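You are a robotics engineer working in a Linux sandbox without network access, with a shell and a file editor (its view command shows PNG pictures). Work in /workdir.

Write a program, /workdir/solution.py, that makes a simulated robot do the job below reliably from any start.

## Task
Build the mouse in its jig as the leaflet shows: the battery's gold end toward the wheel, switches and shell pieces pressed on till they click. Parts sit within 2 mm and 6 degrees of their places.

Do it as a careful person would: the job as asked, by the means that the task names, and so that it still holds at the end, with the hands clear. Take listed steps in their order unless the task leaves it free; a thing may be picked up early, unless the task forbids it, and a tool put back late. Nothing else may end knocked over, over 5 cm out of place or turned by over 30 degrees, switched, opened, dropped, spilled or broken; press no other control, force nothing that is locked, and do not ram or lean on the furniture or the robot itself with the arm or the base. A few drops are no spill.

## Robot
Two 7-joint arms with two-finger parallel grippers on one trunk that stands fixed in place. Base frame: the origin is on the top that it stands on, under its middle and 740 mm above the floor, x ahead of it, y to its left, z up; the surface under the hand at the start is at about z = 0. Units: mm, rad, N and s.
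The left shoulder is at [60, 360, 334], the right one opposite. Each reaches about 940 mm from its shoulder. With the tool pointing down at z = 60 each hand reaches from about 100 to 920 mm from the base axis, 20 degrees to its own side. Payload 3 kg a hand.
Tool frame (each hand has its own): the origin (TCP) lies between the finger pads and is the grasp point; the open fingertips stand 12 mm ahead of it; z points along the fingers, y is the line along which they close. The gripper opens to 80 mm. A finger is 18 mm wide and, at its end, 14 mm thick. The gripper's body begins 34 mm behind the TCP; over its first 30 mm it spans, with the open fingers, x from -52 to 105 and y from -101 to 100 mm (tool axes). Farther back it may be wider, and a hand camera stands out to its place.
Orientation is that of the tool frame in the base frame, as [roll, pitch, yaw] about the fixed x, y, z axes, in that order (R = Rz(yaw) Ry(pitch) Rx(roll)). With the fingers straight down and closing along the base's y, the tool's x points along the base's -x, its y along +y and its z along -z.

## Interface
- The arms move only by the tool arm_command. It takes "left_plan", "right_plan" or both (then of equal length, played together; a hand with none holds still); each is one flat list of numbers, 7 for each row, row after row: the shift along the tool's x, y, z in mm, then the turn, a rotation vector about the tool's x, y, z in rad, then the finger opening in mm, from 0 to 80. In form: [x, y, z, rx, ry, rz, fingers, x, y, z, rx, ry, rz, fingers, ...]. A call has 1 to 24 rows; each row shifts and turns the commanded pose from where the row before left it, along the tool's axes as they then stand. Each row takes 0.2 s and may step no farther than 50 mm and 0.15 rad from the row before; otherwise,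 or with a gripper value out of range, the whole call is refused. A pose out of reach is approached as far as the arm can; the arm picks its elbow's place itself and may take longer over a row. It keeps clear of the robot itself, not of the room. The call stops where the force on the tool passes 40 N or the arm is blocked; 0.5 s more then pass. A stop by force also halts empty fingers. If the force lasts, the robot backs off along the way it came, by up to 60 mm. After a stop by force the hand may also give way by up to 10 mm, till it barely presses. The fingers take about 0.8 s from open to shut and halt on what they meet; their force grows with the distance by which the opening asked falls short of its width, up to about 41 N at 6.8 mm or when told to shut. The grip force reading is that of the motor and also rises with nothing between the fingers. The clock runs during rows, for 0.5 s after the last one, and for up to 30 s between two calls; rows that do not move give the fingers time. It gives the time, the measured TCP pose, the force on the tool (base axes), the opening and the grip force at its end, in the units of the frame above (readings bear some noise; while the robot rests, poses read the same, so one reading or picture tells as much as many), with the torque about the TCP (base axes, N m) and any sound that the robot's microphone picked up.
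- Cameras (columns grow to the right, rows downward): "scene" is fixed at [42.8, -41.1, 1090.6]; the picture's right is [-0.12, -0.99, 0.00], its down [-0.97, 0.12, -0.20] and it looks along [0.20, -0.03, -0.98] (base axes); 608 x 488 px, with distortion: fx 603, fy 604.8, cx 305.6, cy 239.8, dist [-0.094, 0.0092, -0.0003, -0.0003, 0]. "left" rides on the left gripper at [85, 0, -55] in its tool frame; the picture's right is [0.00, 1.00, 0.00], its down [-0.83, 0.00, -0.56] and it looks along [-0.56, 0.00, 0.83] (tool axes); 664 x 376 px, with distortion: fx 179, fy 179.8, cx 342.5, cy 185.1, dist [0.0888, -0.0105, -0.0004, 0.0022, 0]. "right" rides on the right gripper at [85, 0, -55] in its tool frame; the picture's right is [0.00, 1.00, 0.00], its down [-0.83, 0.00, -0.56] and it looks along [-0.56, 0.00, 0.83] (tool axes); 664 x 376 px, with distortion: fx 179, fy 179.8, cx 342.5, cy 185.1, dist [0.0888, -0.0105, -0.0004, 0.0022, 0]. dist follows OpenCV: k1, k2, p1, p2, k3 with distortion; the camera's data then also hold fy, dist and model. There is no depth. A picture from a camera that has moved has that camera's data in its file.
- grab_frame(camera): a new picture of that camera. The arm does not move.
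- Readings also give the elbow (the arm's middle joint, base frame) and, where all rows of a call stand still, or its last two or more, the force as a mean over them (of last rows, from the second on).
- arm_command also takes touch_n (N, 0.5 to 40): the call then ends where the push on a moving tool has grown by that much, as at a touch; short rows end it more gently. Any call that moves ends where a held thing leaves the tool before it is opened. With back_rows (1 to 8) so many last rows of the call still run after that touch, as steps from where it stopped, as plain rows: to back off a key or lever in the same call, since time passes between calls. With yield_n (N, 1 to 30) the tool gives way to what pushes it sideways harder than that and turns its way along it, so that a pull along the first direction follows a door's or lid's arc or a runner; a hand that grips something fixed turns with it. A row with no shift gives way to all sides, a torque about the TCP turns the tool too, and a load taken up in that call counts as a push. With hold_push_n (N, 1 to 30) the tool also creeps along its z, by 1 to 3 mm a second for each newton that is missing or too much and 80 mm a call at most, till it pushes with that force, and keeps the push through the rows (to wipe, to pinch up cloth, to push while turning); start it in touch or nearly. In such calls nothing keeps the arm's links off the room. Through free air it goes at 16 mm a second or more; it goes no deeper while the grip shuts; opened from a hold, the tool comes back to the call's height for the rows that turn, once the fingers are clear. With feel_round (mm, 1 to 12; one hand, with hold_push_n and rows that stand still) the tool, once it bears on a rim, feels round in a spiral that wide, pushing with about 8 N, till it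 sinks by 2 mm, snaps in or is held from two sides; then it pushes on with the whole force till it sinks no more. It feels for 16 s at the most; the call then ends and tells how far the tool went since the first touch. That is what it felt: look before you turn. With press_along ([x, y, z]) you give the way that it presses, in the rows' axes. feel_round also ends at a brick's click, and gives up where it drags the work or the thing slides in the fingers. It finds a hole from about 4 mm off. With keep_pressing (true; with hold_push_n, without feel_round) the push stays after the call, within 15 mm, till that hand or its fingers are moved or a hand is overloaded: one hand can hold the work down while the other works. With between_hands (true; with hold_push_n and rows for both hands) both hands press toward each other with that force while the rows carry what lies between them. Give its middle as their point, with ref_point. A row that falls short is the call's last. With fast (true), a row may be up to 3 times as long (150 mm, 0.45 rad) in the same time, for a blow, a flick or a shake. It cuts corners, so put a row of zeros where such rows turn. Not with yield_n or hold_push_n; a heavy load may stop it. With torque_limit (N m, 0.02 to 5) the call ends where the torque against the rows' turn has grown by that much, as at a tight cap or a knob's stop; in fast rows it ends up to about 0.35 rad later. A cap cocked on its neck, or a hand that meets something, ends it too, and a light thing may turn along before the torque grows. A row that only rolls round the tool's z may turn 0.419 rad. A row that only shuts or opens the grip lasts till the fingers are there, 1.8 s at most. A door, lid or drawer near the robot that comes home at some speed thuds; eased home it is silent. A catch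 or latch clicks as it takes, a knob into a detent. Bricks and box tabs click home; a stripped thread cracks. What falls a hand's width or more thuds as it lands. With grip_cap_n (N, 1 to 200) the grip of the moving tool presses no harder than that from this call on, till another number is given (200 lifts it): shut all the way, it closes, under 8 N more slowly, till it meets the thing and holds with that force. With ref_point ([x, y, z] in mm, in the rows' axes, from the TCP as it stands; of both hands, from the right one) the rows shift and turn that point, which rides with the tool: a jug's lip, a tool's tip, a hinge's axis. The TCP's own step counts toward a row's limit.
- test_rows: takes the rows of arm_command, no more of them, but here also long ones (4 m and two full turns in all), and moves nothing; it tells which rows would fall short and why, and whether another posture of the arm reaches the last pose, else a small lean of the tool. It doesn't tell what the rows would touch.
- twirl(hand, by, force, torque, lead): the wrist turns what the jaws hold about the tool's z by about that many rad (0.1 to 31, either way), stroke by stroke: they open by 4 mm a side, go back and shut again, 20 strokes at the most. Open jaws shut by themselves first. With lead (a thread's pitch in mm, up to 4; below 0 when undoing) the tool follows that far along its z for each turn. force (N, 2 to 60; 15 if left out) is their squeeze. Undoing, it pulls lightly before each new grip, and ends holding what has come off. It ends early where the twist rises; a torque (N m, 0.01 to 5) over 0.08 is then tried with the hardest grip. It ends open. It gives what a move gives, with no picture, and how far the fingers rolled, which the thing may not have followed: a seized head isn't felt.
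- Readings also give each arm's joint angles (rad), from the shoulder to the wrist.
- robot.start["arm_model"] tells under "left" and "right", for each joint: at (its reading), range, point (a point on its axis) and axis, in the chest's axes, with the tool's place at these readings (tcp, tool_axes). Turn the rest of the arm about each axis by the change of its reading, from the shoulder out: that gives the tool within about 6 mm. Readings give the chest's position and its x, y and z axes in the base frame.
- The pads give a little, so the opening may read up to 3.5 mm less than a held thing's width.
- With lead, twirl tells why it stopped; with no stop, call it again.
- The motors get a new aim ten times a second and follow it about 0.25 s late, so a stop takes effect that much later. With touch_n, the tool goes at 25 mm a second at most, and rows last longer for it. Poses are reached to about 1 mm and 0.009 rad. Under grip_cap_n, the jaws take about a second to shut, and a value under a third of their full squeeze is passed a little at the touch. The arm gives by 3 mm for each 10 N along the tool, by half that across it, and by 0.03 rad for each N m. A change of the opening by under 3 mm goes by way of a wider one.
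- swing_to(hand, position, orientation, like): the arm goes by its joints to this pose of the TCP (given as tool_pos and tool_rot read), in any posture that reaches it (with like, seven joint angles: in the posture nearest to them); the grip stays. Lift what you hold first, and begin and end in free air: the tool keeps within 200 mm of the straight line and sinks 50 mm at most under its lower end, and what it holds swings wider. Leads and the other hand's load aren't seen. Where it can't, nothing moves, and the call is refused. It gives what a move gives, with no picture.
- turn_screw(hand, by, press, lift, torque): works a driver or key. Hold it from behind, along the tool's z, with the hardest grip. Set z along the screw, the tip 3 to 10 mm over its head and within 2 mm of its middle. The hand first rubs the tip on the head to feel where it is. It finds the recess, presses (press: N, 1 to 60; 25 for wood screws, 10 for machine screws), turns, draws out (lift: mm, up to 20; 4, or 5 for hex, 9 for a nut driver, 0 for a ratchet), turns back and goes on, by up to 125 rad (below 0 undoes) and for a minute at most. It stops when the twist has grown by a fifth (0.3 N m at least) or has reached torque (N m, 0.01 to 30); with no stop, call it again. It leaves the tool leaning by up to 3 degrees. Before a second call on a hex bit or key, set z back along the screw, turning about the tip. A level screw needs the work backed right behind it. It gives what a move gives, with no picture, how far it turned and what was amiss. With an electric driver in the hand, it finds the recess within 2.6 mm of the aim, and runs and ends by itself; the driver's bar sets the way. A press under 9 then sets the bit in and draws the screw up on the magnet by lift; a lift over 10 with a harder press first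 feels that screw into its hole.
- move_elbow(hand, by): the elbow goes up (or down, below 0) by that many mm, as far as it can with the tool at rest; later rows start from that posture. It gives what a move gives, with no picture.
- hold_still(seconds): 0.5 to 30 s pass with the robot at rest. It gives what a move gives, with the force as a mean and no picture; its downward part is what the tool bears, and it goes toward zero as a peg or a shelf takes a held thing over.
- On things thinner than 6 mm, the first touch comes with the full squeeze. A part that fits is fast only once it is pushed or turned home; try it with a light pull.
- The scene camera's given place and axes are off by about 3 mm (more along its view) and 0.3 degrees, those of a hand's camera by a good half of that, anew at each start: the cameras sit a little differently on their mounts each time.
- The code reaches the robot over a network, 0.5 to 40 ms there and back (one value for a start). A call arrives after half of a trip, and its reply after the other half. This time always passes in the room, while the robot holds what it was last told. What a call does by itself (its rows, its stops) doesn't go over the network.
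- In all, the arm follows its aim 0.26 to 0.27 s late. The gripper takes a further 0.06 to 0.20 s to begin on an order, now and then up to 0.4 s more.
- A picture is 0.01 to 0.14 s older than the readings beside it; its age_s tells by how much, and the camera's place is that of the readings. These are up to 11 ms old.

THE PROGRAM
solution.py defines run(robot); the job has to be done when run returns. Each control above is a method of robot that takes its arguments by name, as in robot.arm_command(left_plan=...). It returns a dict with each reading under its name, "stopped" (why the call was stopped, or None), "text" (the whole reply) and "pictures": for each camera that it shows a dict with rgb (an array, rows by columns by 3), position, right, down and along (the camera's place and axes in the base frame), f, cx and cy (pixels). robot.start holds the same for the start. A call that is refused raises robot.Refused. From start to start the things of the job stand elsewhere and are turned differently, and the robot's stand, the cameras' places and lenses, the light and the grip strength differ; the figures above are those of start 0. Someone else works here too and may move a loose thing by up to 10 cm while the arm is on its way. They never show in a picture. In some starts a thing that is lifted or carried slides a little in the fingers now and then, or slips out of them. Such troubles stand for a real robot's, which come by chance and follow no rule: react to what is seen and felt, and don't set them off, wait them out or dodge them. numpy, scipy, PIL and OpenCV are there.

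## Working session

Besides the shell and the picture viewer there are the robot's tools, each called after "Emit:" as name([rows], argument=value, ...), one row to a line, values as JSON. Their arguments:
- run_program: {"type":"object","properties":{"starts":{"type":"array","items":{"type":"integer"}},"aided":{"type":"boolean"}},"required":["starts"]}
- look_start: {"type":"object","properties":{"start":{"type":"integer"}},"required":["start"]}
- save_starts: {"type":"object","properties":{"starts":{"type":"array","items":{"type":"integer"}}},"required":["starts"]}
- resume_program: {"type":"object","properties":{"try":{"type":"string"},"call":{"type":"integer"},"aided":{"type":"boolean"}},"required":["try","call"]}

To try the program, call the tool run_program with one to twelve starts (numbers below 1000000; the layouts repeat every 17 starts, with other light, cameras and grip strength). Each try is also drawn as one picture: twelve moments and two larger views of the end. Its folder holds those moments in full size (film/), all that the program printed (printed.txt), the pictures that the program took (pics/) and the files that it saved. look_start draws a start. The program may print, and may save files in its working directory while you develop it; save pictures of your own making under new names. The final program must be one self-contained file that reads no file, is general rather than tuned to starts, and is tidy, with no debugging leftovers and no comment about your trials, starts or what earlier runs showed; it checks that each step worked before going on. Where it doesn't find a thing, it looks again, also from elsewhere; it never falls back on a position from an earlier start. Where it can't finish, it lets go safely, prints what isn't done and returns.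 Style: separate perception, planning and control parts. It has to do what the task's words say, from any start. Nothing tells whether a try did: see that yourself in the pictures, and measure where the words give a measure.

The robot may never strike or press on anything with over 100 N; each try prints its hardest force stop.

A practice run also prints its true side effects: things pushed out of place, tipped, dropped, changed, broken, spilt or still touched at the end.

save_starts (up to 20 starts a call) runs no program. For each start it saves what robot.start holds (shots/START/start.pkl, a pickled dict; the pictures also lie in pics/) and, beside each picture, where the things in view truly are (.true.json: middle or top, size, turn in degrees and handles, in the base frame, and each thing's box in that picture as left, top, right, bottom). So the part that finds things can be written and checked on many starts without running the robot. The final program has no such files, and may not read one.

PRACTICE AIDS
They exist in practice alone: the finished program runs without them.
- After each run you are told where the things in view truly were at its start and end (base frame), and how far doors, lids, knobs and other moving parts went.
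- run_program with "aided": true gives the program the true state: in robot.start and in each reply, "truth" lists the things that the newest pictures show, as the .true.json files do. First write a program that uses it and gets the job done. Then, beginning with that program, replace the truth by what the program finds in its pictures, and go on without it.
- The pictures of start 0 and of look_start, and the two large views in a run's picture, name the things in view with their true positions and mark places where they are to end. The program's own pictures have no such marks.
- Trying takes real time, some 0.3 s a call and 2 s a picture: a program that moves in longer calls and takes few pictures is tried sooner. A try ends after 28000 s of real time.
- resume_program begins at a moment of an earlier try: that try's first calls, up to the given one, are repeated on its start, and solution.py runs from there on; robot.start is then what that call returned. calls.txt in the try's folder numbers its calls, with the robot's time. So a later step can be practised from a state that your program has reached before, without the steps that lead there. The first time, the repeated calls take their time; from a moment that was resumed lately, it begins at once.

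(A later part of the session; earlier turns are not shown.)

```bash
cd /workdir && cat src/17_hand.py src/20_view.py src/22_calib.py src/24_fit.py
```

```text
TIP = 12.0
CAMERA_MOUNT = pose(tool_axes((-0.5608, 0, 0.828), -X), (85, 0, -55))
FINGER_BOXES = np.array([((-9, 0, -6), (9, 14, TIP)), ((-10, 8, -14), (10, 20, -6)), ((-10.5, 11, -37), (10.5, 26, -14))])
BODY_BOXES = np.array([((-22, -103, -70), (22, 103, -35)), ((-32, -103, -104), (32, 103, -70)),
                       ((-52, -22, -78), (-20, 22, -37)), ((-50, -50, -230), (50, 50, -100)),
                       ((20, -14, -90), (100, 14, -66)), ((73, -17, -75), (100, 17, -47)), ((85, -17, -88), (114, 17, -56))], float)
CAMERA_BOXES = 3


def hand_boxes(opening):
    fingers = FINGER_BOXES + Y * opening / 2
    return np.sort(np.concatenate([fingers, fingers * (1, -1, 1), BODY_BOXES]), 1)


def hand_shape(opening):
    return Shape([block(*(low + high)[:2] / 2, *(high - low)[:2], low[2], high[2], GREY)
                  for low, high in hand_boxes(opening)[:-CAMERA_BOXES]])


def box_marks(boxes, counts):
    return np.concatenate([list(itertools.product(*map(np.linspace, low, high, counts))) for low, high in boxes])


FINGER_MARKS = box_marks(hand_boxes(0.01)[:2 * len(FINGER_BOXES)], (3, 3, 2))
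BODY_MARKS = box_marks(BODY_BOXES, (2, 7, 2))
# =============================================================================
# PERCEPTION: cameras, drawing shapes, and fitting them to pictures
# =============================================================================

def stated_pose(data):
    axes = np.column_stack([data["right"], data["down"], data["along"]])
    return pose(Rotation.from_matrix(axes).as_matrix(), data["position"])


COLOUR_AXES = np.float32([(0.33, 0.34, 0.33), (1, -1, 0), (0.5, 0.5, -1)])
BOARD_TINT = np.float32([0.165, 0.265])
TABLE_SHINE = 0.5
# Each colour's tint, and the least and most brightness that it has beside the work board's.
PALETTE = {DARK: (0, -0.035, -9, 0.15), GREY: (0.01, 0.01, -1, 1), STEEL: (0.02, 0, -1, 9),
           GREEN: (-0.52, 0.07, -9, 0.6), RED: (0.8, 0.45, -9, 9), ORANGE: (0.5, 0.85, -9, 9),
           TEAL: (-0.65, -0.36, -9, 9), BLUE: (-0.34, -0.67, -9, 9), GOLD: (0.225, 0.85, -9, 9),
           CREAM: (0.015, 0.015, -0.25, 9), CLEAR: (-0.07, -0.1, -0.35, 9)}


def tones(rgb):
    """Brightness, red against green and yellow against blue, all as logarithms."""
    return np.log(np.maximum(rgb, 0) + 12) @ COLOUR_AXES.T


def ramp(values, zero, one):
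    return np.clip((values - zero) / (one - zero), 0, 1)


def resemblance(tone, colour):
    """How well (0 to 1) tones suit a colour, in light, shade or gloss."""
    tint, (darkest, brightest) = np.float32(PALETTE[colour][:2]), PALETTE[colour][2:]
    depth = np.linalg.norm(tint)
    share = np.clip(tone[..., 1:] @ tint / depth ** 2, 0.5 if depth > 0.3 else 1, 1.6)
    spread = 0.05 + 0.13 * share * depth
    hue = ramp(np.linalg.norm(tone[..., 1:] - share[..., None] * tint, axis=-1), 2.5 * spread, spread)
    return (hue * ramp(tone[..., 0], darkest - 0.3, darkest) * ramp(tone[..., 0], brightest + 0.3, brightest)).astype(np.float32)


class Picture:
    """A camera's picture with the camera's pose (x right, y down, z along its view)."""

    def __init__(self, data, at):
        self.pose = at
        self.rgb = np.asarray(data["rgb"], np.float32)
        self.focal = np.array([data["f"], data.get("fy", data["f"])])
        self.middle = np.array([data["cx"], data["cy"]])
        self.distortion = data.get("dist", np.zeros(5))
        self.hands = data.get("hands", {})
        self.open = np.ones(self.rgb.shape[:2], np.float32)

    def cast(self):
        """The brightness of the work board and the tint of the grey table in this picture."""
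        tone = tones(cv2.resize(self.rgb, None, fx=0.2, fy=0.2, interpolation=cv2.INTER_AREA)).reshape(-1, 3)
        guesses = np.r_[tone - (0, *BOARD_TINT), tone - (TABLE_SHINE, 0, 0)]
        trust, cast = np.repeat([1, 0.05], len(tone)), np.array([4.7, 0, 0.07])
        for spread in (0.06, 0.05, 0.04, 0.03):
            weights = trust * np.exp(-np.square((guesses - cast) / (0.6, spread, spread)).sum(1)) + 1e-9
            cast = weights @ guesses / weights.sum()
        return np.float32(cast)

    def project(self, points):
        local = apply(inverse(self.pose), points)
        x, y = np.moveaxis(local[..., :2] / np.maximum(local[..., 2:], 1), -1, 0)
        k1, k2, p1, p2, k3 = self.distortion
        r2 = np.minimum(x * x + y * y, 5)
        gain = 1 + r2 * (k1 + r2 * (k2 + r2 * k3))
        skew = 2 * np.clip(p1 * y + p2 * x, -0.1, 0.1)
        return np.stack([x * (gain + skew) + p2 * r2, y * (gain + skew) + p1 * r2], -1) * self.focal + self.middle

    def sample(self, grid):
        """The colours seen toward a grid of points, and where they are seen at all."""
        pixels = np.clip(self.project(grid), -9, 9999).astype(np.float32)
        return (cv2.remap(self.rgb, pixels, None, cv2.INTER_CUBIC, borderMode=cv2.BORDER_REPLICATE),
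                cv2.remap(self.open, pixels, None, cv2.INTER_LINEAR) > 0.99)


def spread_out(counts):
    """For runs of the given lengths: each element's run, and its place in that run."""
    run = np.repeat(np.arange(len(counts)), counts)
    return run, np.arange(len(run)) - (np.cumsum(counts) - counts)[run]


def lookup(image, pixels):
    pixels = np.asarray(pixels, np.float32)
    flat = pixels.reshape(len(pixels), -1, 2)
    values = cv2.remap(image, flat, None, cv2.INTER_LINEAR) if len(flat) else np.zeros(0)
    return values.reshape(pixels.shape[:-1] + image.shape[2:])


@dataclass
class Outline:
    """Points on the visible edges of a shape, in the shape's frame and in a view."""
    points: np.ndarray
    pixels: np.ndarray
    across: np.ndarray
    lengths: np.ndarray
    outer: np.ndarray
    crease: np.ndarray
    ends: np.ndarray
    shares: np.ndarray
    faces: np.ndarray


class Lens:
    """An ideal camera that looks from `position` straight at `target`."""

    def __init__(self, position, target, radius, scale, right=X):
        along = unit(target - position)
        self.pose = pose(tool_axes(along, np.cross(along, right)), position)
        self.scale, self.size = scale, int(2 * radius * scale) + 1
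        self.focal = scale * np.linalg.norm(target - position)
        self.middle = (self.size - 1) / 2
        self.cover = np.zeros(self.size ** 2, np.int64)

    def pixels(self, local):
        return local[..., :2] / np.maximum(local[..., 2:], 1) * self.focal + self.middle

    def project(self, points):
        return self.pixels(apply(inverse(self.pose), points))

    def depths(self, shape, at):
        """For each pixel, the nearness of the shape (high bits) and the number of its triangle plus one."""
        relative = inverse(self.pose) @ at
        local, normals = apply(relative, shape.vertices), shape.normals @ relative[:3, :3].T
        levels = shape.levels + normals @ relative[:3, 3]
        front = np.flatnonzero((levels < -1e-3) & (local[shape.triangles, 2].min(1) > 5))
        corners = self.pixels(local)[shape.triangles[front]]
        corners = np.take_along_axis(corners, np.argsort(corners[..., 1], 1)[..., None], 1)
        top, bottom = np.clip(np.ceil(corners[:, ::2, 1]), 0, self.size).astype(int).T
        run, row = spread_out(bottom - top)
        row += top[run]
        a, b, c = corners[run].transpose(1, 2, 0)

        def crossing(p, q):
            return p[0] + (q[0] - p[0]) * (row - p[1]) / np.maximum(q[1] - p[1], 1e-9)

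        sides = np.sort([crossing(a, c), np.where(row < b[1], crossing(a, b), crossing(b, c))], 0)
        left, right = np.clip(np.ceil(sides), 0, self.size).astype(int)
        face = front[run]
        slope = normals[face] / levels[face, None] * (1e9 / self.focal)
        first = slope[:, 0] * (left - self.middle) + slope[:, 1] * (row - self.middle) + slope[:, 2] * self.focal
        span, column = spread_out(right - left)
        nearness = (first[span] + slope[span, 0] * column).astype(np.int64)
        result = np.zeros(self.size ** 2, np.int64)
        np.maximum.at(result, (row * self.size + left)[span] + column, nearness << 16 | face[span] + 1)
        return result

    def hide_behind(self, shape, at):
        self.cover = np.maximum(self.cover, self.depths(shape, at) >> 16 << 16)

    def draw(self, shape, at):
        """The number of the shape's triangle seen in each pixel, or -1."""
        return ((np.maximum(self.cover, self.depths(shape, at)) & 0xFFFF) - 1).reshape(self.size, self.size)

    def outline(self, shape, at, spacing=0.7):
        faces = self.draw(shape, at)
        relative = inverse(self.pose) @ at
        ends, pairs, sharp = shape.edges
        facing = (shape.normals @ inverse(relative)[:3, 3] > shape.levels)[pairs].sum(1)
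        shown = (facing == 1) | (sharp & (facing == 2))
        ends, slack = ends[shown], np.where(sharp[shown], 0.35, 1.3)
        tips = self.pixels(apply(relative, shape.vertices))[ends]
        along = tips[:, 1] - tips[:, 0]
        lengths = np.minimum(np.linalg.norm(along, axis=1) / self.scale, 150)
        counts = np.ceil(lengths / spacing).astype(int)
        edge, place = spread_out(counts)
        shares = ((place + 0.5) / counts[edge])[:, None]
        points = shape.vertices[ends[edge, 0]] * (1 - shares) + shape.vertices[ends[edge, 1]] * shares
        pixels = self.pixels(apply(relative, points))
        across = unit(along[edge, ::-1] * (1, -1))
        beside = np.clip(np.round(pixels + np.array([-1.1, 1.1])[:, None, None] * across), 0, self.size - 1)
        seen = faces[beside[..., 1].astype(int), beside[..., 0].astype(int)]
        touching = (seen >= 0) & (np.abs((shape.normals[seen] * points).sum(-1) - shape.levels[seen]) < slack[edge])
        crease = touching.all(0) & (shape.colours[seen[0]] == shape.colours[seen[1]])
        flat = crease & ((shape.normals[seen[0]] * shape.normals[seen[1]]).sum(1) > 0.85)
        keep = touching.any(0) & ~flat & (np.abs(pixels - self.middle).max(1) < self.middle - 2)
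        across[seen[0] < 0] *= -1
        columns = points, pixels, across, (lengths / np.maximum(counts, 1))[edge], (seen < 0).any(0), crease, ends[edge], shares
        return Outline(*(column[keep] for column in columns), faces)


def edge_measures(gx, gy, cosine, sine):
    """The strength (0 to 1) of an edge across a direction, and how truly it lies across that."""
    normal = np.sqrt(np.square(gx * cosine + gy * sine) @ np.ones(3, np.float32))
    askew = np.square(gx * sine - gy * cosine) @ np.ones(3, np.float32)
    return normal / (normal + 0.04), normal ** 2 / (normal ** 2 + 4 * askew + 1e-9)


class View(Lens):
    """The part of a picture round one point, free of distortion, with its colour gradients."""

    def __init__(self, picture, target, radius, frame=np.eye(4), finest=5.0):
        camera = inverse(frame) @ picture.pose
        depth = max(apply(inverse(camera), target)[2], 20)
        self.sharpness = picture.focal[0] / depth
        super().__init__(camera[:3, 3], target, radius, np.clip(1.5 * self.sharpness, 2.0, finest), camera[:3, 0])
        steps = (np.arange(self.size) - self.middle) / self.scale
        grid = np.dstack([*np.meshgrid(steps, steps), np.full((self.size, self.size), self.focal / self.scale)])
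        self.rgb, seen = picture.sample(apply(frame @ self.pose, grid))
        self.seen = cv2.erode(seen.astype(np.float32), np.ones((5, 5)))
        grain = self.scale / self.sharpness
        channels = cv2.GaussianBlur(self.rgb @ COLOUR_AXES.T, (0, 0), 0.5 * grain)
        light = cv2.GaussianBlur(channels[..., 0], (0, 0), 5 * grain) + 25
        gain = (self.seen * grain / light)[..., None]
        self.gradient = [cv2.Scharr(channels, -1, *order, scale=1 / 32) * gain for order in ((1, 0), (0, 1))]
        self.inset = 1.2 * grain
        self.tone = tones(cv2.GaussianBlur(self.rgb, (0, 0), 0.5 * grain)) - picture.cast
        self.resemblance = functools.cache(functools.partial(resemblance, self.tone))

    def blind(self):
        """Where the middle of the view is hidden or outside the picture."""
        return (self.seen < 0.5) | ((self.cover >> 16).reshape(self.seen.shape) > 1e9 * self.scale / self.focal)

    def likeness(self, kind):
        return np.maximum(np.max([self.resemblance(c) for c in np.unique(kind.shape.colours)], 0), kind.mirrors)

    def edge_strength(self, outline, offsets):
        """How strong an edge (0 to 1) runs parallel to the outline at these offsets (mm) across it."""
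        across = outline.across[:, None].astype(np.float32)
        pixels = outline.pixels[:, None] + across * (offsets[:, None] * self.scale)
        return edge_measures(*(lookup(g, pixels) for g in self.gradient), across[..., :1], across[..., 1:])

    def match(self, outline, reach):
        """For each outline point: how far off (mm) the likeliest edge within reach lies, and its weight."""
        reach = max(reach, 1.3 / self.sharpness)
        count = int(np.ceil(reach * self.scale * 1.5))
        offsets = np.linspace(-reach, reach, 2 * count + 1)
        strength, parallel = self.edge_strength(outline, offsets)
        before, middle, after = strength[:, :-2], strength[:, 1:-1], strength[:, 2:]
        merit = (middle >= before) * (middle > after) * middle ** 2 * parallel[:, 1:-1]
        best = np.arange(len(merit)), (merit * np.exp(-1.2 * (offsets[1:-1] / reach) ** 2)).argmax(1)
        nudge = (after[best] - before[best]) / np.maximum(2 * (2 * middle[best] - before[best] - after[best]), 1e-6)
        weights = merit[best] * outline.lengths * np.where(outline.crease, 0.5, 1)
        return offsets[1:-1][best[1]] + np.clip(nudge, -0.5, 0.5) * reach / count, weights
def small_motion(six):
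    return pose(turn(six[3:]), six[:3])


def flat_grid(centre, half_width, half_length, scale):
    xs, ys = (np.arange(-int(half * scale), int(half * scale) + 1) / scale for half in (half_width, half_length))
    return np.dstack([*np.meshgrid(xs, ys), np.zeros((len(ys), len(xs)))]) + centre


def find_pin(picture, guess, reach=8, scale=5):
    """The middle of the pale top of a jig pin near `guess`, or None."""
    grid = flat_grid(guess, reach + PIN_RADIUS + 2, reach + PIN_RADIUS + 2, scale)
    rgb, seen = picture.sample(grid)
    rim = np.linalg.norm(flat_grid(0, PIN_RADIUS + 1.6, PIN_RADIUS + 1.6, scale), axis=2) - PIN_RADIUS
    kernel = -rim * np.exp(-(rim / 0.6) ** 2)
    kernel /= np.where(kernel > 0, kernel[kernel > 0].sum(), -kernel[kernel < 0].sum())
    paleness = cv2.GaussianBlur(rgb @ np.float32([-0.6, 0.3, 1.3]), (0, 0), 1.2)
    response = cv2.matchTemplate(paleness, kernel.astype(np.float32), cv2.TM_CCORR)
    column, row = np.add(cv2.minMaxLoc(response[1:-1, 1:-1])[3], 1)
    size = len(kernel)
    if response[row, column] < 12 or not seen[row:row + size, column:column + size].all():
        return None
    lines = response[row, column - 1:column + 2], response[row - 1:row + 2, column]
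    nudge = [np.clip((c - a) / (2 * (2 * b - a - c) + 1e-9), -0.5, 0.5) / scale for a, b, c in lines]
    return grid[row + size // 2, column + size // 2] + (*nudge, 0)


class HandCamera:
    """Where a hand's camera truly sits, and how its stated place errs."""

    def __init__(self):
        self.error = np.eye(4)
        self.bias = np.zeros(6)

    @property
    def mount(self):
        return CAMERA_MOUNT @ self.error

    def unbiased(self, data):
        """The place of the camera's mount, from both its stated place and the reading of the tool's pose."""
        stated = stated_pose(data)
        return halfway(pose(turn(-self.bias[3:]) @ stated[:3, :3], stated[:3, 3] - self.bias[:3]), data["tool"] @ CAMERA_MOUNT)

    def picture(self, data):
        picture, side = Picture(data, self.unbiased(data) @ self.error), data["side"]
        picture.hands[side] = picture.hands[side][0], picture.pose @ inverse(self.mount)
        return picture

    def calibrate(self, shots, jig):
        """Learns the errors from pictures of the jig's pins; gives the jig's pose and how many sightings agree."""
        self.bias = np.mean([np.r_[difference(stated_pose(data), data["tool"] @ CAMERA_MOUNT)] for data in shots], 0)
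        state, sightings = np.zeros(12), []
        stiffness = np.repeat([0.02, 10, 0.01, 3, 1000, 1], [3, 3, 2, 1, 2, 1])

        def misses(values):
            error, pins = small_motion(values[:6]), apply(jig @ small_motion(values[6:]), PINS)
            return np.array([100 * (unit(apply(inverse(camera @ error), pins[i])) - ray)
                             for camera, i, ray in sightings])

        for reach in (9, 3):
            self.error, sightings = small_motion(state[:6]), []
            for data in shots:
                picture = self.picture(data)
                for i, guess in enumerate(apply(jig @ small_motion(state[6:]), PINS)):
                    pin = find_pin(picture, guess, reach) if np.linalg.norm(guess - picture.pose[:3, 3]) < 230 else None
                    if pin is not None:
                        sightings.append((self.unbiased(data), i, unit(apply(inverse(picture.pose), pin))))
            if len(sightings) < 8:
                return jig, 0
            for scale in (1.5, 0.15):
                state = least_squares(lambda values: np.r_[misses(values).ravel(), values * stiffness], state,
                                      loss="cauchy", f_scale=scale, x_scale="jac").x
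        self.error = small_motion(state[:6])
        return jig @ small_motion(state[6:]), int((np.linalg.norm(misses(state), axis=1) < 0.35).sum())
def sphere_points(count):
    z = np.linspace(1, -1, 2 * count + 1)[1::2]
    angles = np.arange(count) * np.pi * (3 - np.sqrt(5))
    return np.c_[np.sqrt(1 - z * z) * np.cos(angles), np.sqrt(1 - z * z) * np.sin(angles), z]


ASPECTS = sphere_points(260)
EDGE_DIRECTIONS = 16
CHANCE = 0.08


@functools.cache
def template(shape, aspect, count=72):
    """Points spread over the edges that show from one side, the edges' directions there, and their length."""
    side = ASPECTS[aspect]
    lens = Lens(shape.centre + 115 * side, shape.centre, 1.2 * shape.radius + 2, 3.0, np.cross(side, Z + 0.01))
    outline = lens.outline(shape, np.eye(4))
    total = np.cumsum(outline.lengths * np.where(outline.crease, 0.4, 1))
    chosen = np.searchsorted(total, (np.arange(count) + 0.5) * total[-1] / count)
    tangents = unit(np.diff(shape.vertices[outline.ends[chosen]], axis=1)[:, 0])
    sense = ((tangents @ lens.pose[:3, :2])[:, ::-1] * (1, -1) * outline.across[chosen]).sum(1)
    return outline.points[chosen], tangents * np.where(sense < 0, -1, 1)[:, None], total[-1]


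def edge_maps(view, kind, slack):
    """For each outward direction, how well an edge of the part would suit each pixel."""
    angles = np.arange(EDGE_DIRECTIONS) * 2 * np.pi / EDGE_DIRECTIONS
    likeness, (gx, gy), maps = view.likeness(kind), view.gradient, []
    disc = cv2.getStructuringElement(cv2.MORPH_ELLIPSE, (2 * max(1, round(slack * view.scale)) + 1,) * 2)
    for c, s in zip(np.cos(angles).tolist(), np.sin(angles).tolist()):
        strength, parallel = edge_measures(gx, gy, c, s)
        inside = cv2.warpAffine(likeness, np.array([(1, 0, c * view.inset), (0, 1, s * view.inset)]), likeness.shape)
        merit = cv2.blur(cv2.dilate(strength * parallel * inside, disc), (3, 3))
        maps.append(np.where(view.blind, 2 * CHANCE, merit))
    return np.array(maps, np.float32)


def search(kind, views, poses, shifts, slack, keep):
    """The few best among all the poses, each tried with all the shifts."""
    shape, poses = kind.shape, np.asarray(poses)
    centres = poses[:, :3, :3] @ shape.centre + poses[:, :3, 3]
    scores = np.zeros((len(poses), len(shifts)), np.float32)
    for view in views:
        offsets = np.round(view.project(centres.mean(0) + shifts) - view.project(centres.mean(0))).astype(np.int32)
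        border = int(np.abs(offsets).max()) + 1
        maps = np.pad(edge_maps(view, kind, slack), ((0, 0), (border, border), (border, border)), constant_values=CHANCE)
        size = maps.shape[1]
        aspects = (np.einsum("ni,nij->nj", view.pose[:3, 3] - centres, poses[:, :3, :3]) @ ASPECTS.T).argmax(1)
        for aspect in np.unique(aspects):
            points, tangents, length = template(shape, aspect)
            group = np.flatnonzero(aspects == aspect)
            pixels, further = (view.project(apply_each(poses[group], p)) for p in (points, points + 0.1 * tangents))
            outward = np.arctan2(*np.moveaxis((further - pixels) * (-1, 1), -1, 0))
            layers = np.round(outward * EDGE_DIRECTIONS / (2 * np.pi)).astype(int) % EDGE_DIRECTIONS
            places = (np.clip(np.round(pixels), 0, view.size - 1).astype(int) + border) @ (1, size) + layers * size ** 2
            for i, place in zip(group, places):
                scores[i] += length * (maps.take(place[:, None] + offsets @ (1, size)).mean(0) - 2 * CHANCE)
    found = []
    for i in np.argsort(-scores.max(1))[:12 * keep]:
        at = shifted(poses[i], shifts[scores[i].argmax()])
        if len(found) < keep and not any(mismatch(kind, at, other) < 2.5 * slack for other in found):
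            found.append(at)
    return found


def twin_nearest(kind, at, target):
    """Of the poses that look like `at`, the one nearest to the target."""
    twins = at @ np.array(kind.symmetries)
    at = twins[np.einsum("nij,ij->n", twins[:, :3, :3], target[:3, :3]).argmax()]
    if kind.round_about is not None:
        at = at @ pose(turn(kind.round_about * turn_vector(at[:3, :3].T @ target[:3, :3])))
    return at


def mismatch(kind, a, b):
    """How far apart the part's farthest points are in two poses."""
    vertices = kind.shape.vertices
    return np.linalg.norm(apply(twin_nearest(kind, a, b), vertices) - apply(b, vertices), axis=1).max()


LOOSE = np.array([5, 5, 5, 0.3, 0.3, 0.3])
TIGHT = LOOSE / 25


def refine(shape, views, at, reaches=(1.5, 1.0, 0.7, 0.5, 0.5), leeway=LOOSE, expected=None):
    """Moves the pose till the shape's edges lie on those in the views; `leeway` ties it to the expected pose."""
    expected = at if expected is None else expected
    for reach in reaches:
        centre = apply(at, shape.centre)
        stiffness = np.diag(0.05 / np.square(leeway))
        pull = stiffness @ np.r_[apply(expected, shape.centre) - centre, difference(expected, at)[1]]
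        for view in views:
            outline = view.outline(shape, at)
            if not len(outline.points):
                continue
            misses, weights = view.match(outline, reach)
            weights = weights / (1 + (misses / (0.4 * reach)) ** 2) * min(view.sharpness / 2, 1) ** 2
            points = apply(at, outline.points)
            local = apply(inverse(view.pose), points)
            normals = np.c_[outline.across, -(outline.across * local[:, :2]).sum(1) / local[:, 2]]
            normals = normals * (view.focal / view.scale / local[:, 2:]) @ view.pose[:3, :3].T
            jacobian = np.c_[normals, np.cross(points - centre, normals)]
            stiffness += jacobian.T @ (jacobian * weights[:, None])
            pull += jacobian.T @ (weights * misses)
        step = np.linalg.solve(stiffness, pull)
        at = shifted(turned_about(at, step[3:], centre), step[:3])
    return at


@dataclass(eq=False)
class Find:
    """A part's pose as seen. `evidence` grows with the length of edge it explains; `quality` is that per length."""
    kind: Kind
    pose: np.ndarray
    evidence: float = 0.0
    quality: float = 0.0

    @property
    def centre(self):
        return apply(self.pose, self.kind.shape.centre)


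def drift(a, b, camera):
    """How far apart two finds of one part look to a camera."""
    rays = [unit(apply(find.pose, find.kind.shape.vertices) - camera[:3, 3]) for find in (a, b)]
    return np.linalg.norm(rays[0] - rays[1], axis=1).mean() * np.linalg.norm(a.centre - camera[:3, 3])


def judge(kind, views, at):
    evidence = length = 0
    for view in views:
        outline = view.outline(kind.shape, at)
        if not len(outline.points):
            continue
        likeness = view.likeness(kind)
        strength, parallel = view.edge_strength(outline, np.array([-0.25, 0, 0.25]))
        inside = lookup(likeness, outline.pixels - outline.across * view.inset)
        weights = outline.lengths * np.where(outline.crease, 0.4, 1) * lookup(view.seen, outline.pixels)
        evidence += weights @ ((strength * parallel).max(1) * inside - CHANCE)
        colours = np.r_[kind.shape.colours, -1][outline.faces]
        for colour in np.unique(kind.shape.colours):
            body = cv2.erode(np.float32(colours == colour), np.ones((5, 5))) * view.seen
            evidence -= 0.1 * (1 - kind.mirrors) ** 2 * (body * (1 - view.resemblance(colour))).sum() / view.scale ** 2
        length += weights.sum()
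    return Find(kind, at, evidence / len(views), evidence / (length + 10))


def best_fit(kind, views, guesses, leeway=LOOSE, expected=None):
    finds = [judge(kind, views, refine(kind.shape, views, at, (1.6, 1.0, 0.7), leeway)) for at in guesses]
    finds = sorted(finds, key=lambda find: -find.evidence)[:2]
    finds = [judge(kind, views, refine(kind.shape, views, find.pose, (1.0, 0.7, 0.5, 0.5), leeway, expected))
             for find in finds]
    return max(finds, key=lambda find: find.evidence)


def views_of(pictures, centre, radius, holder=None, things=()):
    """Views of a point, given in the base frame or in the holder's tool frame, with what hides it."""
    views = []
    for picture in pictures:
        frame = picture.hands[holder][1] if holder else np.eye(4)
        view = View(picture, centre, radius, frame)
        for shape, at in [*picture.hands.values(), *things]:
            view.hide_behind(shape, inverse(frame) @ at)
        views.append(view)
    return views


def lattice(step, *reaches):
    """Points within an ellipsoid round the origin."""
    axes = [np.arange(-int(reach / step), int(reach / step) + 1) * step for reach in reaches]
    points = np.stack(np.meshgrid(*axes), -1).reshape(-1, 3)
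    return points[np.linalg.norm(points / np.maximum(reaches, 1e-6), axis=1) < 1.05]


def distinct_ups(kind, ups):
    """Leaves out the directions that the part's symmetry makes alike."""
    kept = []
    for up in ups:
        if kind.round_about is not None:
            along = up @ kind.round_about
            up = along * kind.round_about + np.sqrt(max(1 - along ** 2, 0)) * (X if kind.round_about[2] else Z)
        if all((np.array(kind.symmetries)[:, :3, :3] @ up @ other).max() < 0.99 for other in kept):
            kept.append(up)
    return kept


def lying(kind, up, heading, ground):
    """The pose in which the part rests over a point on the ground, with its direction `up` pointing up."""
    rotation = turn(Z * heading) @ tool_axes(up, Y if abs(up[1]) < 0.9 else X).T
    lowest = (kind.shape.vertices @ up).min()
    return pose(rotation, ground - rotation @ kind.shape.centre * (1, 1, 0) - lowest * Z)


def find_lying(kind, pictures, ground, reach, things, any_way=False):
    """The part's pose near a point on the ground: at rest there, or else leaning in any way."""
    views = views_of(pictures, ground + Z * 0.45 * kind.shape.radius, 1.25 * kind.shape.radius + reach, things=things)
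    slack = max(0.6, kind.shape.radius / 25)
    ups = distinct_ups(kind, ASPECTS if any_way else kind.rests + kind.shape.rests)
    poses = [lying(kind, up, heading, ground) for up in ups for heading in np.arange(0, 2 * np.pi, np.pi / 20)]
    shifts = lattice(1.6 * slack, reach, reach, 0)
    if any_way:
        shifts = lattice(2 * slack, reach, reach, 9)
        shifts = shifts[shifts[:, 2] > -3]
    return best_fit(kind, views, search(kind, views, poses, shifts, slack, 14 if any_way else 6),
                    LOOSE if any_way else LOOSE * (1, 1, 0.1, 0.3, 0.3, 1))


def find_near(kind, pictures, expected, things, holder=None, reach=(4, 4, 4), sway=(0.2, 0.2, 0.2), leeway=LOOSE):
    """The part's pose near the expected one, in the base frame or in the holder's tool frame."""
    centre = apply(expected, kind.shape.centre)
    views = views_of(pictures, centre, 1.15 * kind.shape.radius + max(reach), holder, things)
    slack = max(0.6, kind.shape.radius / 30)
    poses = [turned_about(expected, twist, centre) for twist in lattice(0.1, *sway)]
    guesses = search(kind, views, poses, lattice(1.6 * slack, *reach), slack, 4)
    find = best_fit(kind, views, [expected] + guesses, leeway, expected)
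    find.pose = twin_nearest(kind, find.pose, expected)
    return find
```

```bash
cd /workdir && cat src/40_kin.py src/42_grasp.py
```

```text
# =============================================================================
# PLANNING: postures of the arms and ways between them
# =============================================================================

HAND_BALLS = np.array([(0, y, -66, 40) for y in (-72, -36, 0, 36, 72)]
                      + [(85, 0, -55, 24), (50, 0, -70, 15), (-38, 0, -58, 25), (0, -40, -15, 22), (0, 40, -15, 22),
                         (0, 0, -125, 58), (0, 0, -175, 55), (0, 0, -215, 55)], float)
WRIST_BALLS = 3
EASY_RANGE = np.array([(-2.2, 2.2), (-1.1, 1.6), (-1.25, 1.25), (0.6, 3), (-2.5, 2.5), (-0.35, 3), (-4, 4)])
LOOSE_TOP = 48.0


class Kinematics:
    """One arm as a chain of joints; all methods take many postures at once."""

    def __init__(self, model, chest):
        self.rest = np.array(model["at"])
        self.low, self.high = np.clip(np.array(model["range"]) + (0.04, -0.04), *EASY_RANGE.T[..., None]).T
        self.points = np.array(model["point"]) + chest
        self.axes = unit(model["axis"])
        self.tool = pose(np.array(model["tool_axes"]).T, np.array(model["tcp"]) + chest)
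        self.cross = np.array([np.cross(np.eye(3), a) for a in self.axes])
        self.shoulder = self.points[0]
        self.radii = np.r_[HAND_BALLS[:, 3], 72, 62, 62, 80, 72, 68, 68]

    def forward(self, joints):
        """Tool poses, and the points and directions of the joints' axes."""
        joints = np.atleast_2d(joints)
        frame = np.tile(np.eye(4), (len(joints), 1, 1))
        points, axes = [], []
        for i, angle in enumerate((joints - self.rest).T):
            points.append(frame[:, :3, :3] @ self.points[i] + frame[:, :3, 3])
            axes.append(frame[:, :3, :3] @ self.axes[i])
            step = np.tile(np.eye(4), (len(joints), 1, 1))
            angle, k = angle[:, None, None], self.cross[i]
            step[:, :3, :3] += np.sin(angle) * k + (1 - np.cos(angle)) * (k @ k)
            step[:, :3, 3] = self.points[i] - step[:, :3, :3] @ self.points[i]
            frame = frame @ step
        return frame @ self.tool, np.stack(points, 1), np.stack(axes, 1)

    def margin(self, joints):
        return np.minimum(joints - self.low, self.high - joints)

    def solve(self, targets, seeds, rounds=45, relax=True):
        """Joint angles for the target poses, and which of them are reached."""
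        joints = np.array(seeds, float)
        targets = np.broadcast_to(targets, (len(joints), 4, 4))
        for step in range(rounds + 1):
            tool, points, axes = self.forward(joints)
            miss = np.c_[(targets[:, :3, 3] - tool[:, :3, 3]) / 300,
                         turn_vector(targets[:, :3, :3] @ tool[:, :3, :3].transpose(0, 2, 1))]
            if step == rounds:
                break
            jacobian = np.concatenate([np.cross(axes, tool[:, None, :3, 3] - points) / 300, axes], 2)
            ease = np.clip(self.margin(joints) / 0.25, 0.08, 1)[..., None] * jacobian
            undo = ease @ np.linalg.inv(jacobian.transpose(0, 2, 1) @ ease + 3e-4 * np.eye(6))
            drift = np.zeros_like(joints)
            if relax and step < rounds - 8:
                drift = 0.25 * (np.exp((self.low - joints) / 0.25) - np.exp((joints - self.high) / 0.25))
                drift[:, 2] -= 0.04 * joints[:, 2]
            rest = miss - np.einsum("nj,njk->nk", drift, jacobian)
            change = drift + np.einsum("njk,nk->nj", undo, rest)
            change *= np.minimum(1, 0.45 / np.maximum(np.abs(change).max(1, keepdims=True), 1e-9))
            joints = np.clip(joints + change, self.low + 0.02, self.high - 0.02)
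        return joints, np.linalg.norm(miss, axis=1) < 1.5e-3

    def seeds(self, target):
        """Postures with the elbow up from which to look for a way to the target."""
        reach = target[:3, 3] - 200 * target[:3, 2] - self.shoulder
        bearing = np.arctan2(reach[1], reach[0]) * self.axes[0, 2]
        return np.array([(bearing, -0.2, 0, 2.4, forearm, 0.9, roll)
                         for forearm, roll in ((0, -2.7), (0, -0.8), (0, 1.1), (1.5, -2.2), (1.5, 0.6),
                                               (-1.5, -2.2), (-1.5, 0.6))])

    def balls(self, joints):
        """Centres of balls that cover the hand, the wrist, the forearm and the upper arm."""
        tool, points, _ = self.forward(joints)
        hand = apply_each(tool, HAND_BALLS[:, :3])
        shoulder, upper, elbow, wrist = (points[:, i] for i in (1, 2, 3, 4))
        links = [wrist, 0.7 * wrist + 0.3 * elbow, 0.35 * wrist + 0.65 * elbow, elbow,
                 0.85 * upper + 0.15 * shoulder, 0.55 * upper + 0.45 * shoulder, 0.25 * upper + 0.75 * shoulder]
        return np.concatenate([hand, np.stack(links, 1)], 1)

    def strain(self, joints):
        return np.exp(-self.margin(joints) / 0.15).sum(-1) + 0.3 * np.abs(joints[..., 2]) + 0.08 * joints[..., 4] ** 2


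class Room:
    """What stands fixed: the walls, the trunk, the arms' feet and the leaflet behind the work board."""

    def __init__(self, shoulders):
        self.shoulders = shoulders
        self.leaflet_foot = pose(None, (470, 15, 0))

    def distance(self, points):
        x, y, z = np.moveaxis(apply(inverse(self.leaflet_foot), points), -1, 0)
        leaflet = np.maximum.reduce([0.566 * z - 0.824 * x, z - 268, np.abs(y) - 265])
        drum = np.maximum(np.hypot(points[..., 0], points[..., 1]) - 55, points[..., 2] - 95)
        gaps = [leaflet, 190 - x, y + 635, drum, box_distance(points, (-110, -28, 86), (82, 28, 116)),
                segment_distance(points, (0, 0, 110), (-230, 0, 900)) - 28]
        for sx, sy, sz in self.shoulders:
            inner = sy - np.sign(sy) * 150
            gaps.append(segment_distance(points, (sx, sy, 0), (sx, sy, sz)) - 88)
            gaps.append(box_distance(points, (sx - 92, min(inner, sy), 0), (sx + 92, max(inner, sy), 18)))
            gaps.append(segment_distance(points, (sx, sy, 55), (sx, 0.45 * inner + 0.55 * sy, 35)) - 90)
        return np.minimum.reduce(gaps)


class Reach:
    """Chooses postures for an arm, and ways between postures, that touch nothing."""

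    def __init__(self, kinematics, room):
        self.kin, self.room = kinematics, room
        self.random = np.random.default_rng(0)
        self.refused = []

    def clearance(self, joints, others=None, hand=True):
        """The least gap to the room and to the other arm's balls."""
        first = 0 if hand else len(HAND_BALLS) - WRIST_BALLS
        balls, radii = self.kin.balls(joints)[:, first:], self.kin.radii[first:]
        gaps = np.minimum(self.room.distance(balls[:, :-2]), balls[:, :-2, 2] - LOOSE_TOP) - radii[:-2]
        gap = gaps.min(1)
        if others is not None:
            between = np.linalg.norm(balls[:, :, None] - others, axis=-1) - radii[:, None] - self.kin.radii
            gap = np.minimum(gap, between.min((1, 2)))
        return gap

    def postures(self, chains, others=None, near=None):
        """For each chain of nearby tool poses, the easiest postures along it and their strain (inf: none)."""
        chains = np.array(chains)
        seeds = np.array([self.kin.seeds(chain[0]) for chain in chains])
        count = seeds.shape[1]
        joints, track, cost = seeds.reshape(-1, 7), [], 0
        for i in range(chains.shape[1]):
            joints, reached = self.kin.solve(np.repeat(chains[:, i], count, 0), joints, 12 if i else 45, relax=not i)
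            gap = self.clearance(joints, others, hand=False)
            fine = reached & (gap > 3)
            if i:
                fine &= np.abs(joints - track[-1]).max(1) < 1.0
            cost = np.maximum(cost, np.where(fine, self.kin.strain(joints) + np.exp(-np.maximum(gap, 0) / 15), np.inf))
            track.append(joints)
        for refused in self.refused:
            cost = cost + 3 * np.exp(-np.square(np.stack(track) - refused).sum(-1) / 0.5).max(0)
        if near is not None:
            cost = cost + 0.02 * np.abs(joints - near).sum(1)
        best = cost.reshape(-1, count).argmin(1) + count * np.arange(len(chains))
        return np.stack(track, 1)[best], cost[best]

    def way_is_free(self, a, b, others):
        share = np.linspace(0, 1, 25)
        joints = a + share[:, None] * (b - a)
        gaps = self.clearance(joints, others)
        needed = np.minimum(20, np.minimum(gaps[0] + 40 * share, gaps[-1] + 40 * (1 - share)) - 3)
        tool = self.kin.forward(joints)[0][:, :3, 3]
        return bool((gaps >= needed).all() and tool[:, 2].min() > 0.88 * min(tool[0, 2], tool[-1, 2])
                    and segment_distance(tool, tool[0], tool[-1] + 1e-3).max() < 170)

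    def way(self, a, b, others):
        """Postures to swing through on a short free way, ending with b, or None."""
        if self.way_is_free(a, b, others):
            return [b]
        spread = np.linspace(0.03, 0.7, 400)[:, None]
        vias = a + self.random.uniform(0.1, 0.9, spread.shape) * (b - a) + self.random.normal(0, spread, (len(spread), 7))
        vias[:, 1] -= self.random.uniform(0, 0.6, len(vias))
        vias = np.clip(vias, self.kin.low + 0.1, self.kin.high - 0.1)
        vias = vias[self.clearance(vias, others) > 20]
        tools = self.kin.forward(np.r_[[a, b], vias])[0][:, :3, 3]
        detours = sum(np.linalg.norm(tools[2:] - tools[i], axis=1) + 60 * np.abs(vias - end).max(1) for i, end in enumerate((a, b)))
        ends = [], []
        for via in vias[np.argsort(detours + tools[2:, 2])]:
            free = self.way_is_free(a, via, others), self.way_is_free(via, b, others)
            if all(free):
                return [via, b]
            if any(free):
                ends[free[1]].append(via)
        for first, second in itertools.product(ends[0][:40:3], ends[1][:40:3]):
            if self.way_is_free(first, second, others):
                return [first, second, b]
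        return None
@dataclass
class Grasps:
    """Tool poses in a part's frame, with the part's width between the pads and a cost for each."""
    poses: np.ndarray
    widths: np.ndarray
    costs: np.ndarray

    def __getitem__(self, chosen):
        return Grasps(self.poses[chosen], self.widths[chosen], self.costs[chosen])


@functools.cache
def grasps_of(kind):
    found = []
    for point, span, cost in kind.holds:
        axes = tool_axes(np.cross(span, np.cross(span, Z)), span)
        local = apply(inverse(pose(axes, point)), kind.shape.skin)
        reach = np.linalg.norm(span) / 2 + 1.5
        core = local[(np.hypot(local[:, 0], local[:, 2]) < 2 + reach / 6) & (np.abs(local[:, 1]) < reach), 1]
        width, middle = np.ptp(core), (core.min() + core.max()) / 2
        local[:, 1] -= middle
        for angle, depth, aside in itertools.product(np.arange(24) * np.pi / 12, (0, 4, 8, 9.5), (0, -5.5, 5.5)):
            offset = pose(turn(Y * angle)) @ pose(None, (-aside, 0, -depth))
            x, y, z = apply(inverse(offset), local).T
            beyond = np.abs(y) - width / 2
            if ((np.abs(x) < 9.7) & (z < TIP + 0.5) & (beyond > 0.9) & (beyond < 19)).any() or z.min() < -30:
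                continue
            on_pad = (np.abs(x) < 8.5) & (z < TIP) & (z > -5) & (np.abs(beyond) < 0.8)
            patches = [np.c_[x, z][on_pad & (side * y > 0)] for side in (-1, 1)]
            if min(map(len, patches)) == 0:
                continue
            spread = max(np.sqrt(patch.var(0).sum()) for patch in patches)
            bite = min(TIP - patch[:, 1].min() for patch in patches)
            price = cost + 1.5 / (1 + spread) + 1.5 * np.exp(-bite / 2.5) + 0.04 * abs(aside)
            found += [(pose(axes, point + axes[:, 1] * middle) @ offset @ flip, width, price) for flip in spins(Z, 2)]
    return Grasps(*map(np.array, zip(*found)))


def thinned(points, spacing):
    return points[np.unique(np.round(points / spacing), axis=0, return_index=True)[1]]


def gaps_to_boxes(x, y, z, boxes):
    """For each row of points, the least distance to any of the boxes, down to -1 inside them."""
    least = np.inf
    for middle, half in zip(np.float32(boxes.mean(1)), np.float32(np.ptp(boxes, axis=1) / 2 - 1)):
        squares = sum(np.square(np.maximum(np.abs(v - m) - h, 0)) for v, m, h in zip((x, y, z), middle, half))
        least = np.minimum(least, squares.min(1, initial=1e6))
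    return np.sqrt(least) - 1


def gaps_to_points(tools, openings, points, fingers):
    """For each tool pose, how far its fingers, or else its body, stay from the points."""
    gaps, points = [np.zeros(0)], np.float32(points).T
    for first in range(0, len(tools), 32):
        batch = np.float32(np.linalg.inv(tools[first:first + 32]))
        x, y, z = (batch[:, :3, :3] @ points + batch[:, :3, 3:]).transpose(1, 0, 2)
        if fingers:
            y = np.abs(y) - np.float32(openings[first:first + 32, None] / 2)
        gaps.append(gaps_to_boxes(x, y, z, FINGER_BOXES if fingers else BODY_BOXES))
    return np.concatenate(gaps)


def gaps_between_hands(relative, opening, other_opening):
    """For each pose of the other tool in this tool's frame, the gap between the hands' fingers and between the rest."""
    theirs = relative[:, :3, :3].transpose(0, 2, 1)
    mine = np.broadcast_to(np.eye(3), theirs.shape)
    axes = np.concatenate([mine, theirs, unit(np.cross(mine[:, :, None], theirs[:, None]).reshape(-1, 9, 3) + 1e-6)], 1)
    local = axes @ relative[:, :3, :3]
    a, b = hand_boxes(opening), hand_boxes(other_opening)
    middles = np.float32(axes @ a.mean(1).T)[..., None], np.float32(local @ b.mean(1).T + axes @ relative[:, :3, 3:])[:, :, None]
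    halves = np.float32(np.abs(axes) @ np.ptp(a, axis=1).T)[..., None], np.float32(np.abs(local) @ np.ptp(b, axis=1).T)[:, :, None]
    gaps = (np.abs(middles[0] - middles[1]) - halves[0] / 2 - halves[1] / 2).max(1)
    count = 2 * len(FINGER_BOXES)
    return gaps[:, :count, :count].min((1, 2)), np.minimum(gaps[:, count:].min((1, 2)), gaps[:, :, count:].min((1, 2)))


def crowding(finger_gaps, body_gaps):
    """The cost of passing near things; infinite where there is no room."""
    cost = 2 * np.exp(-np.maximum(finger_gaps, 0) / 0.8) + 2 * np.exp(-np.maximum(body_gaps, 0) / 4)
    return np.where((finger_gaps > 0.4) & (body_gaps > 2), cost, np.inf)


class Bench:
    """What is known to stand on the table."""

    def __init__(self, room):
        self.room = room
        self.jig = self.base = None
        self.loose = []
        self.fitted = {}

    def set_jig(self, jig):
        self.jig = self.base = jig
        self.room.leaflet_foot = jig @ LEAFLET_FOOT

    def goal(self, step, height=0.0):
        """The pose of a part at its place, or above it. What stands on the circuit board follows that board."""
        frame = self.base
        if step.place[2] > DECK + PLATE - 0.1 and STEPS[1] in self.fitted:
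            board = self.fitted[STEPS[1]].pose
            frame = pose(tool_axes(Z, board[:3, 1]), (*board[:2, 3], frame[2, 3]))
        return frame @ pose(None, step.place + height * Z)

    def things(self, without=()):
        parts = [(find.kind.shape, find.pose) for find in [*self.loose, *self.fitted.values()] if find not in without]
        return [(BASE.shape, self.base), (HOLDERS, self.jig)] + parts

    def level(self, points):
        """The height of the board or the table under the points."""
        local = apply(inverse(self.jig), points)[..., :2]
        return self.jig[2, 3] + np.where(box_distance(local, BOARD_LOW[:2], BOARD_HIGH[:2]) < 0, 0, BOARD_LOW[2])

    def free_spot(self):
        """A place on the board, handy for both arms and far from everything."""
        spots = apply(self.jig, lattice(10, 190, 70, 0) + (0, 70, 0))
        taken = cKDTree(np.concatenate([apply(at, shape.vertices) for shape, at in self.things()]))
        return spots[(np.minimum(taken.query(spots)[0], 60) - 0.1 * np.linalg.norm(spots - (340, 0, 0), axis=1)).argmax()]

    def ground_gap(self, points):
        local = apply(inverse(self.jig), points)
        return np.minimum.reduce([box_distance(local, BOARD_LOW, BOARD_HIGH), local[..., 2] - BOARD_LOW[2],
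                                  self.room.distance(points)])

    def finger_height(self, tools, openings):
        marks = FINGER_MARKS + np.sign(FINGER_MARKS) * Y * np.reshape(openings, (-1, 1, 1)) / 2
        return self.ground_gap(apply_each(tools, marks)).min(1)

    def crowding(self, tools, openings, without=(), slack=0.0):
        """The cost of having a hand at each of these poses, which lie near one another. Fingers may brush the ground."""
        openings = np.broadcast_to(openings, len(tools))
        gaps = np.full((2, len(tools)), -1.0)
        alive = np.flatnonzero(tools[:, 2, 2] < -0.3)
        gaps[0, alive] = self.finger_height(tools[alive], openings[alive]) + 1.0
        alive = alive[gaps[0, alive] > 0]
        gaps[1, alive] = self.ground_gap(apply_each(tools[alive], BODY_MARKS)).min(1)
        alive = alive[gaps[1, alive] > 0]
        if len(alive):
            points = np.concatenate([apply(at, shape.skin) for shape, at in self.things(without)])
            distances = cKDTree(tools[alive, :3, 3]).query(points)[0]
            near = points[distances < openings.max() / 2 + 36]
            gaps[0, alive] = np.minimum(gaps[0, alive], gaps_to_points(tools[alive], openings[alive], near, True))
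            alive = alive[gaps[0, alive] > -slack]
            far = thinned(points[distances < 160], 4)
            gaps[1, alive] = np.minimum(gaps[1, alive], gaps_to_points(tools[alive], None, far, False) - 2)
        return crowding(gaps[0] + slack, gaps[1])
```

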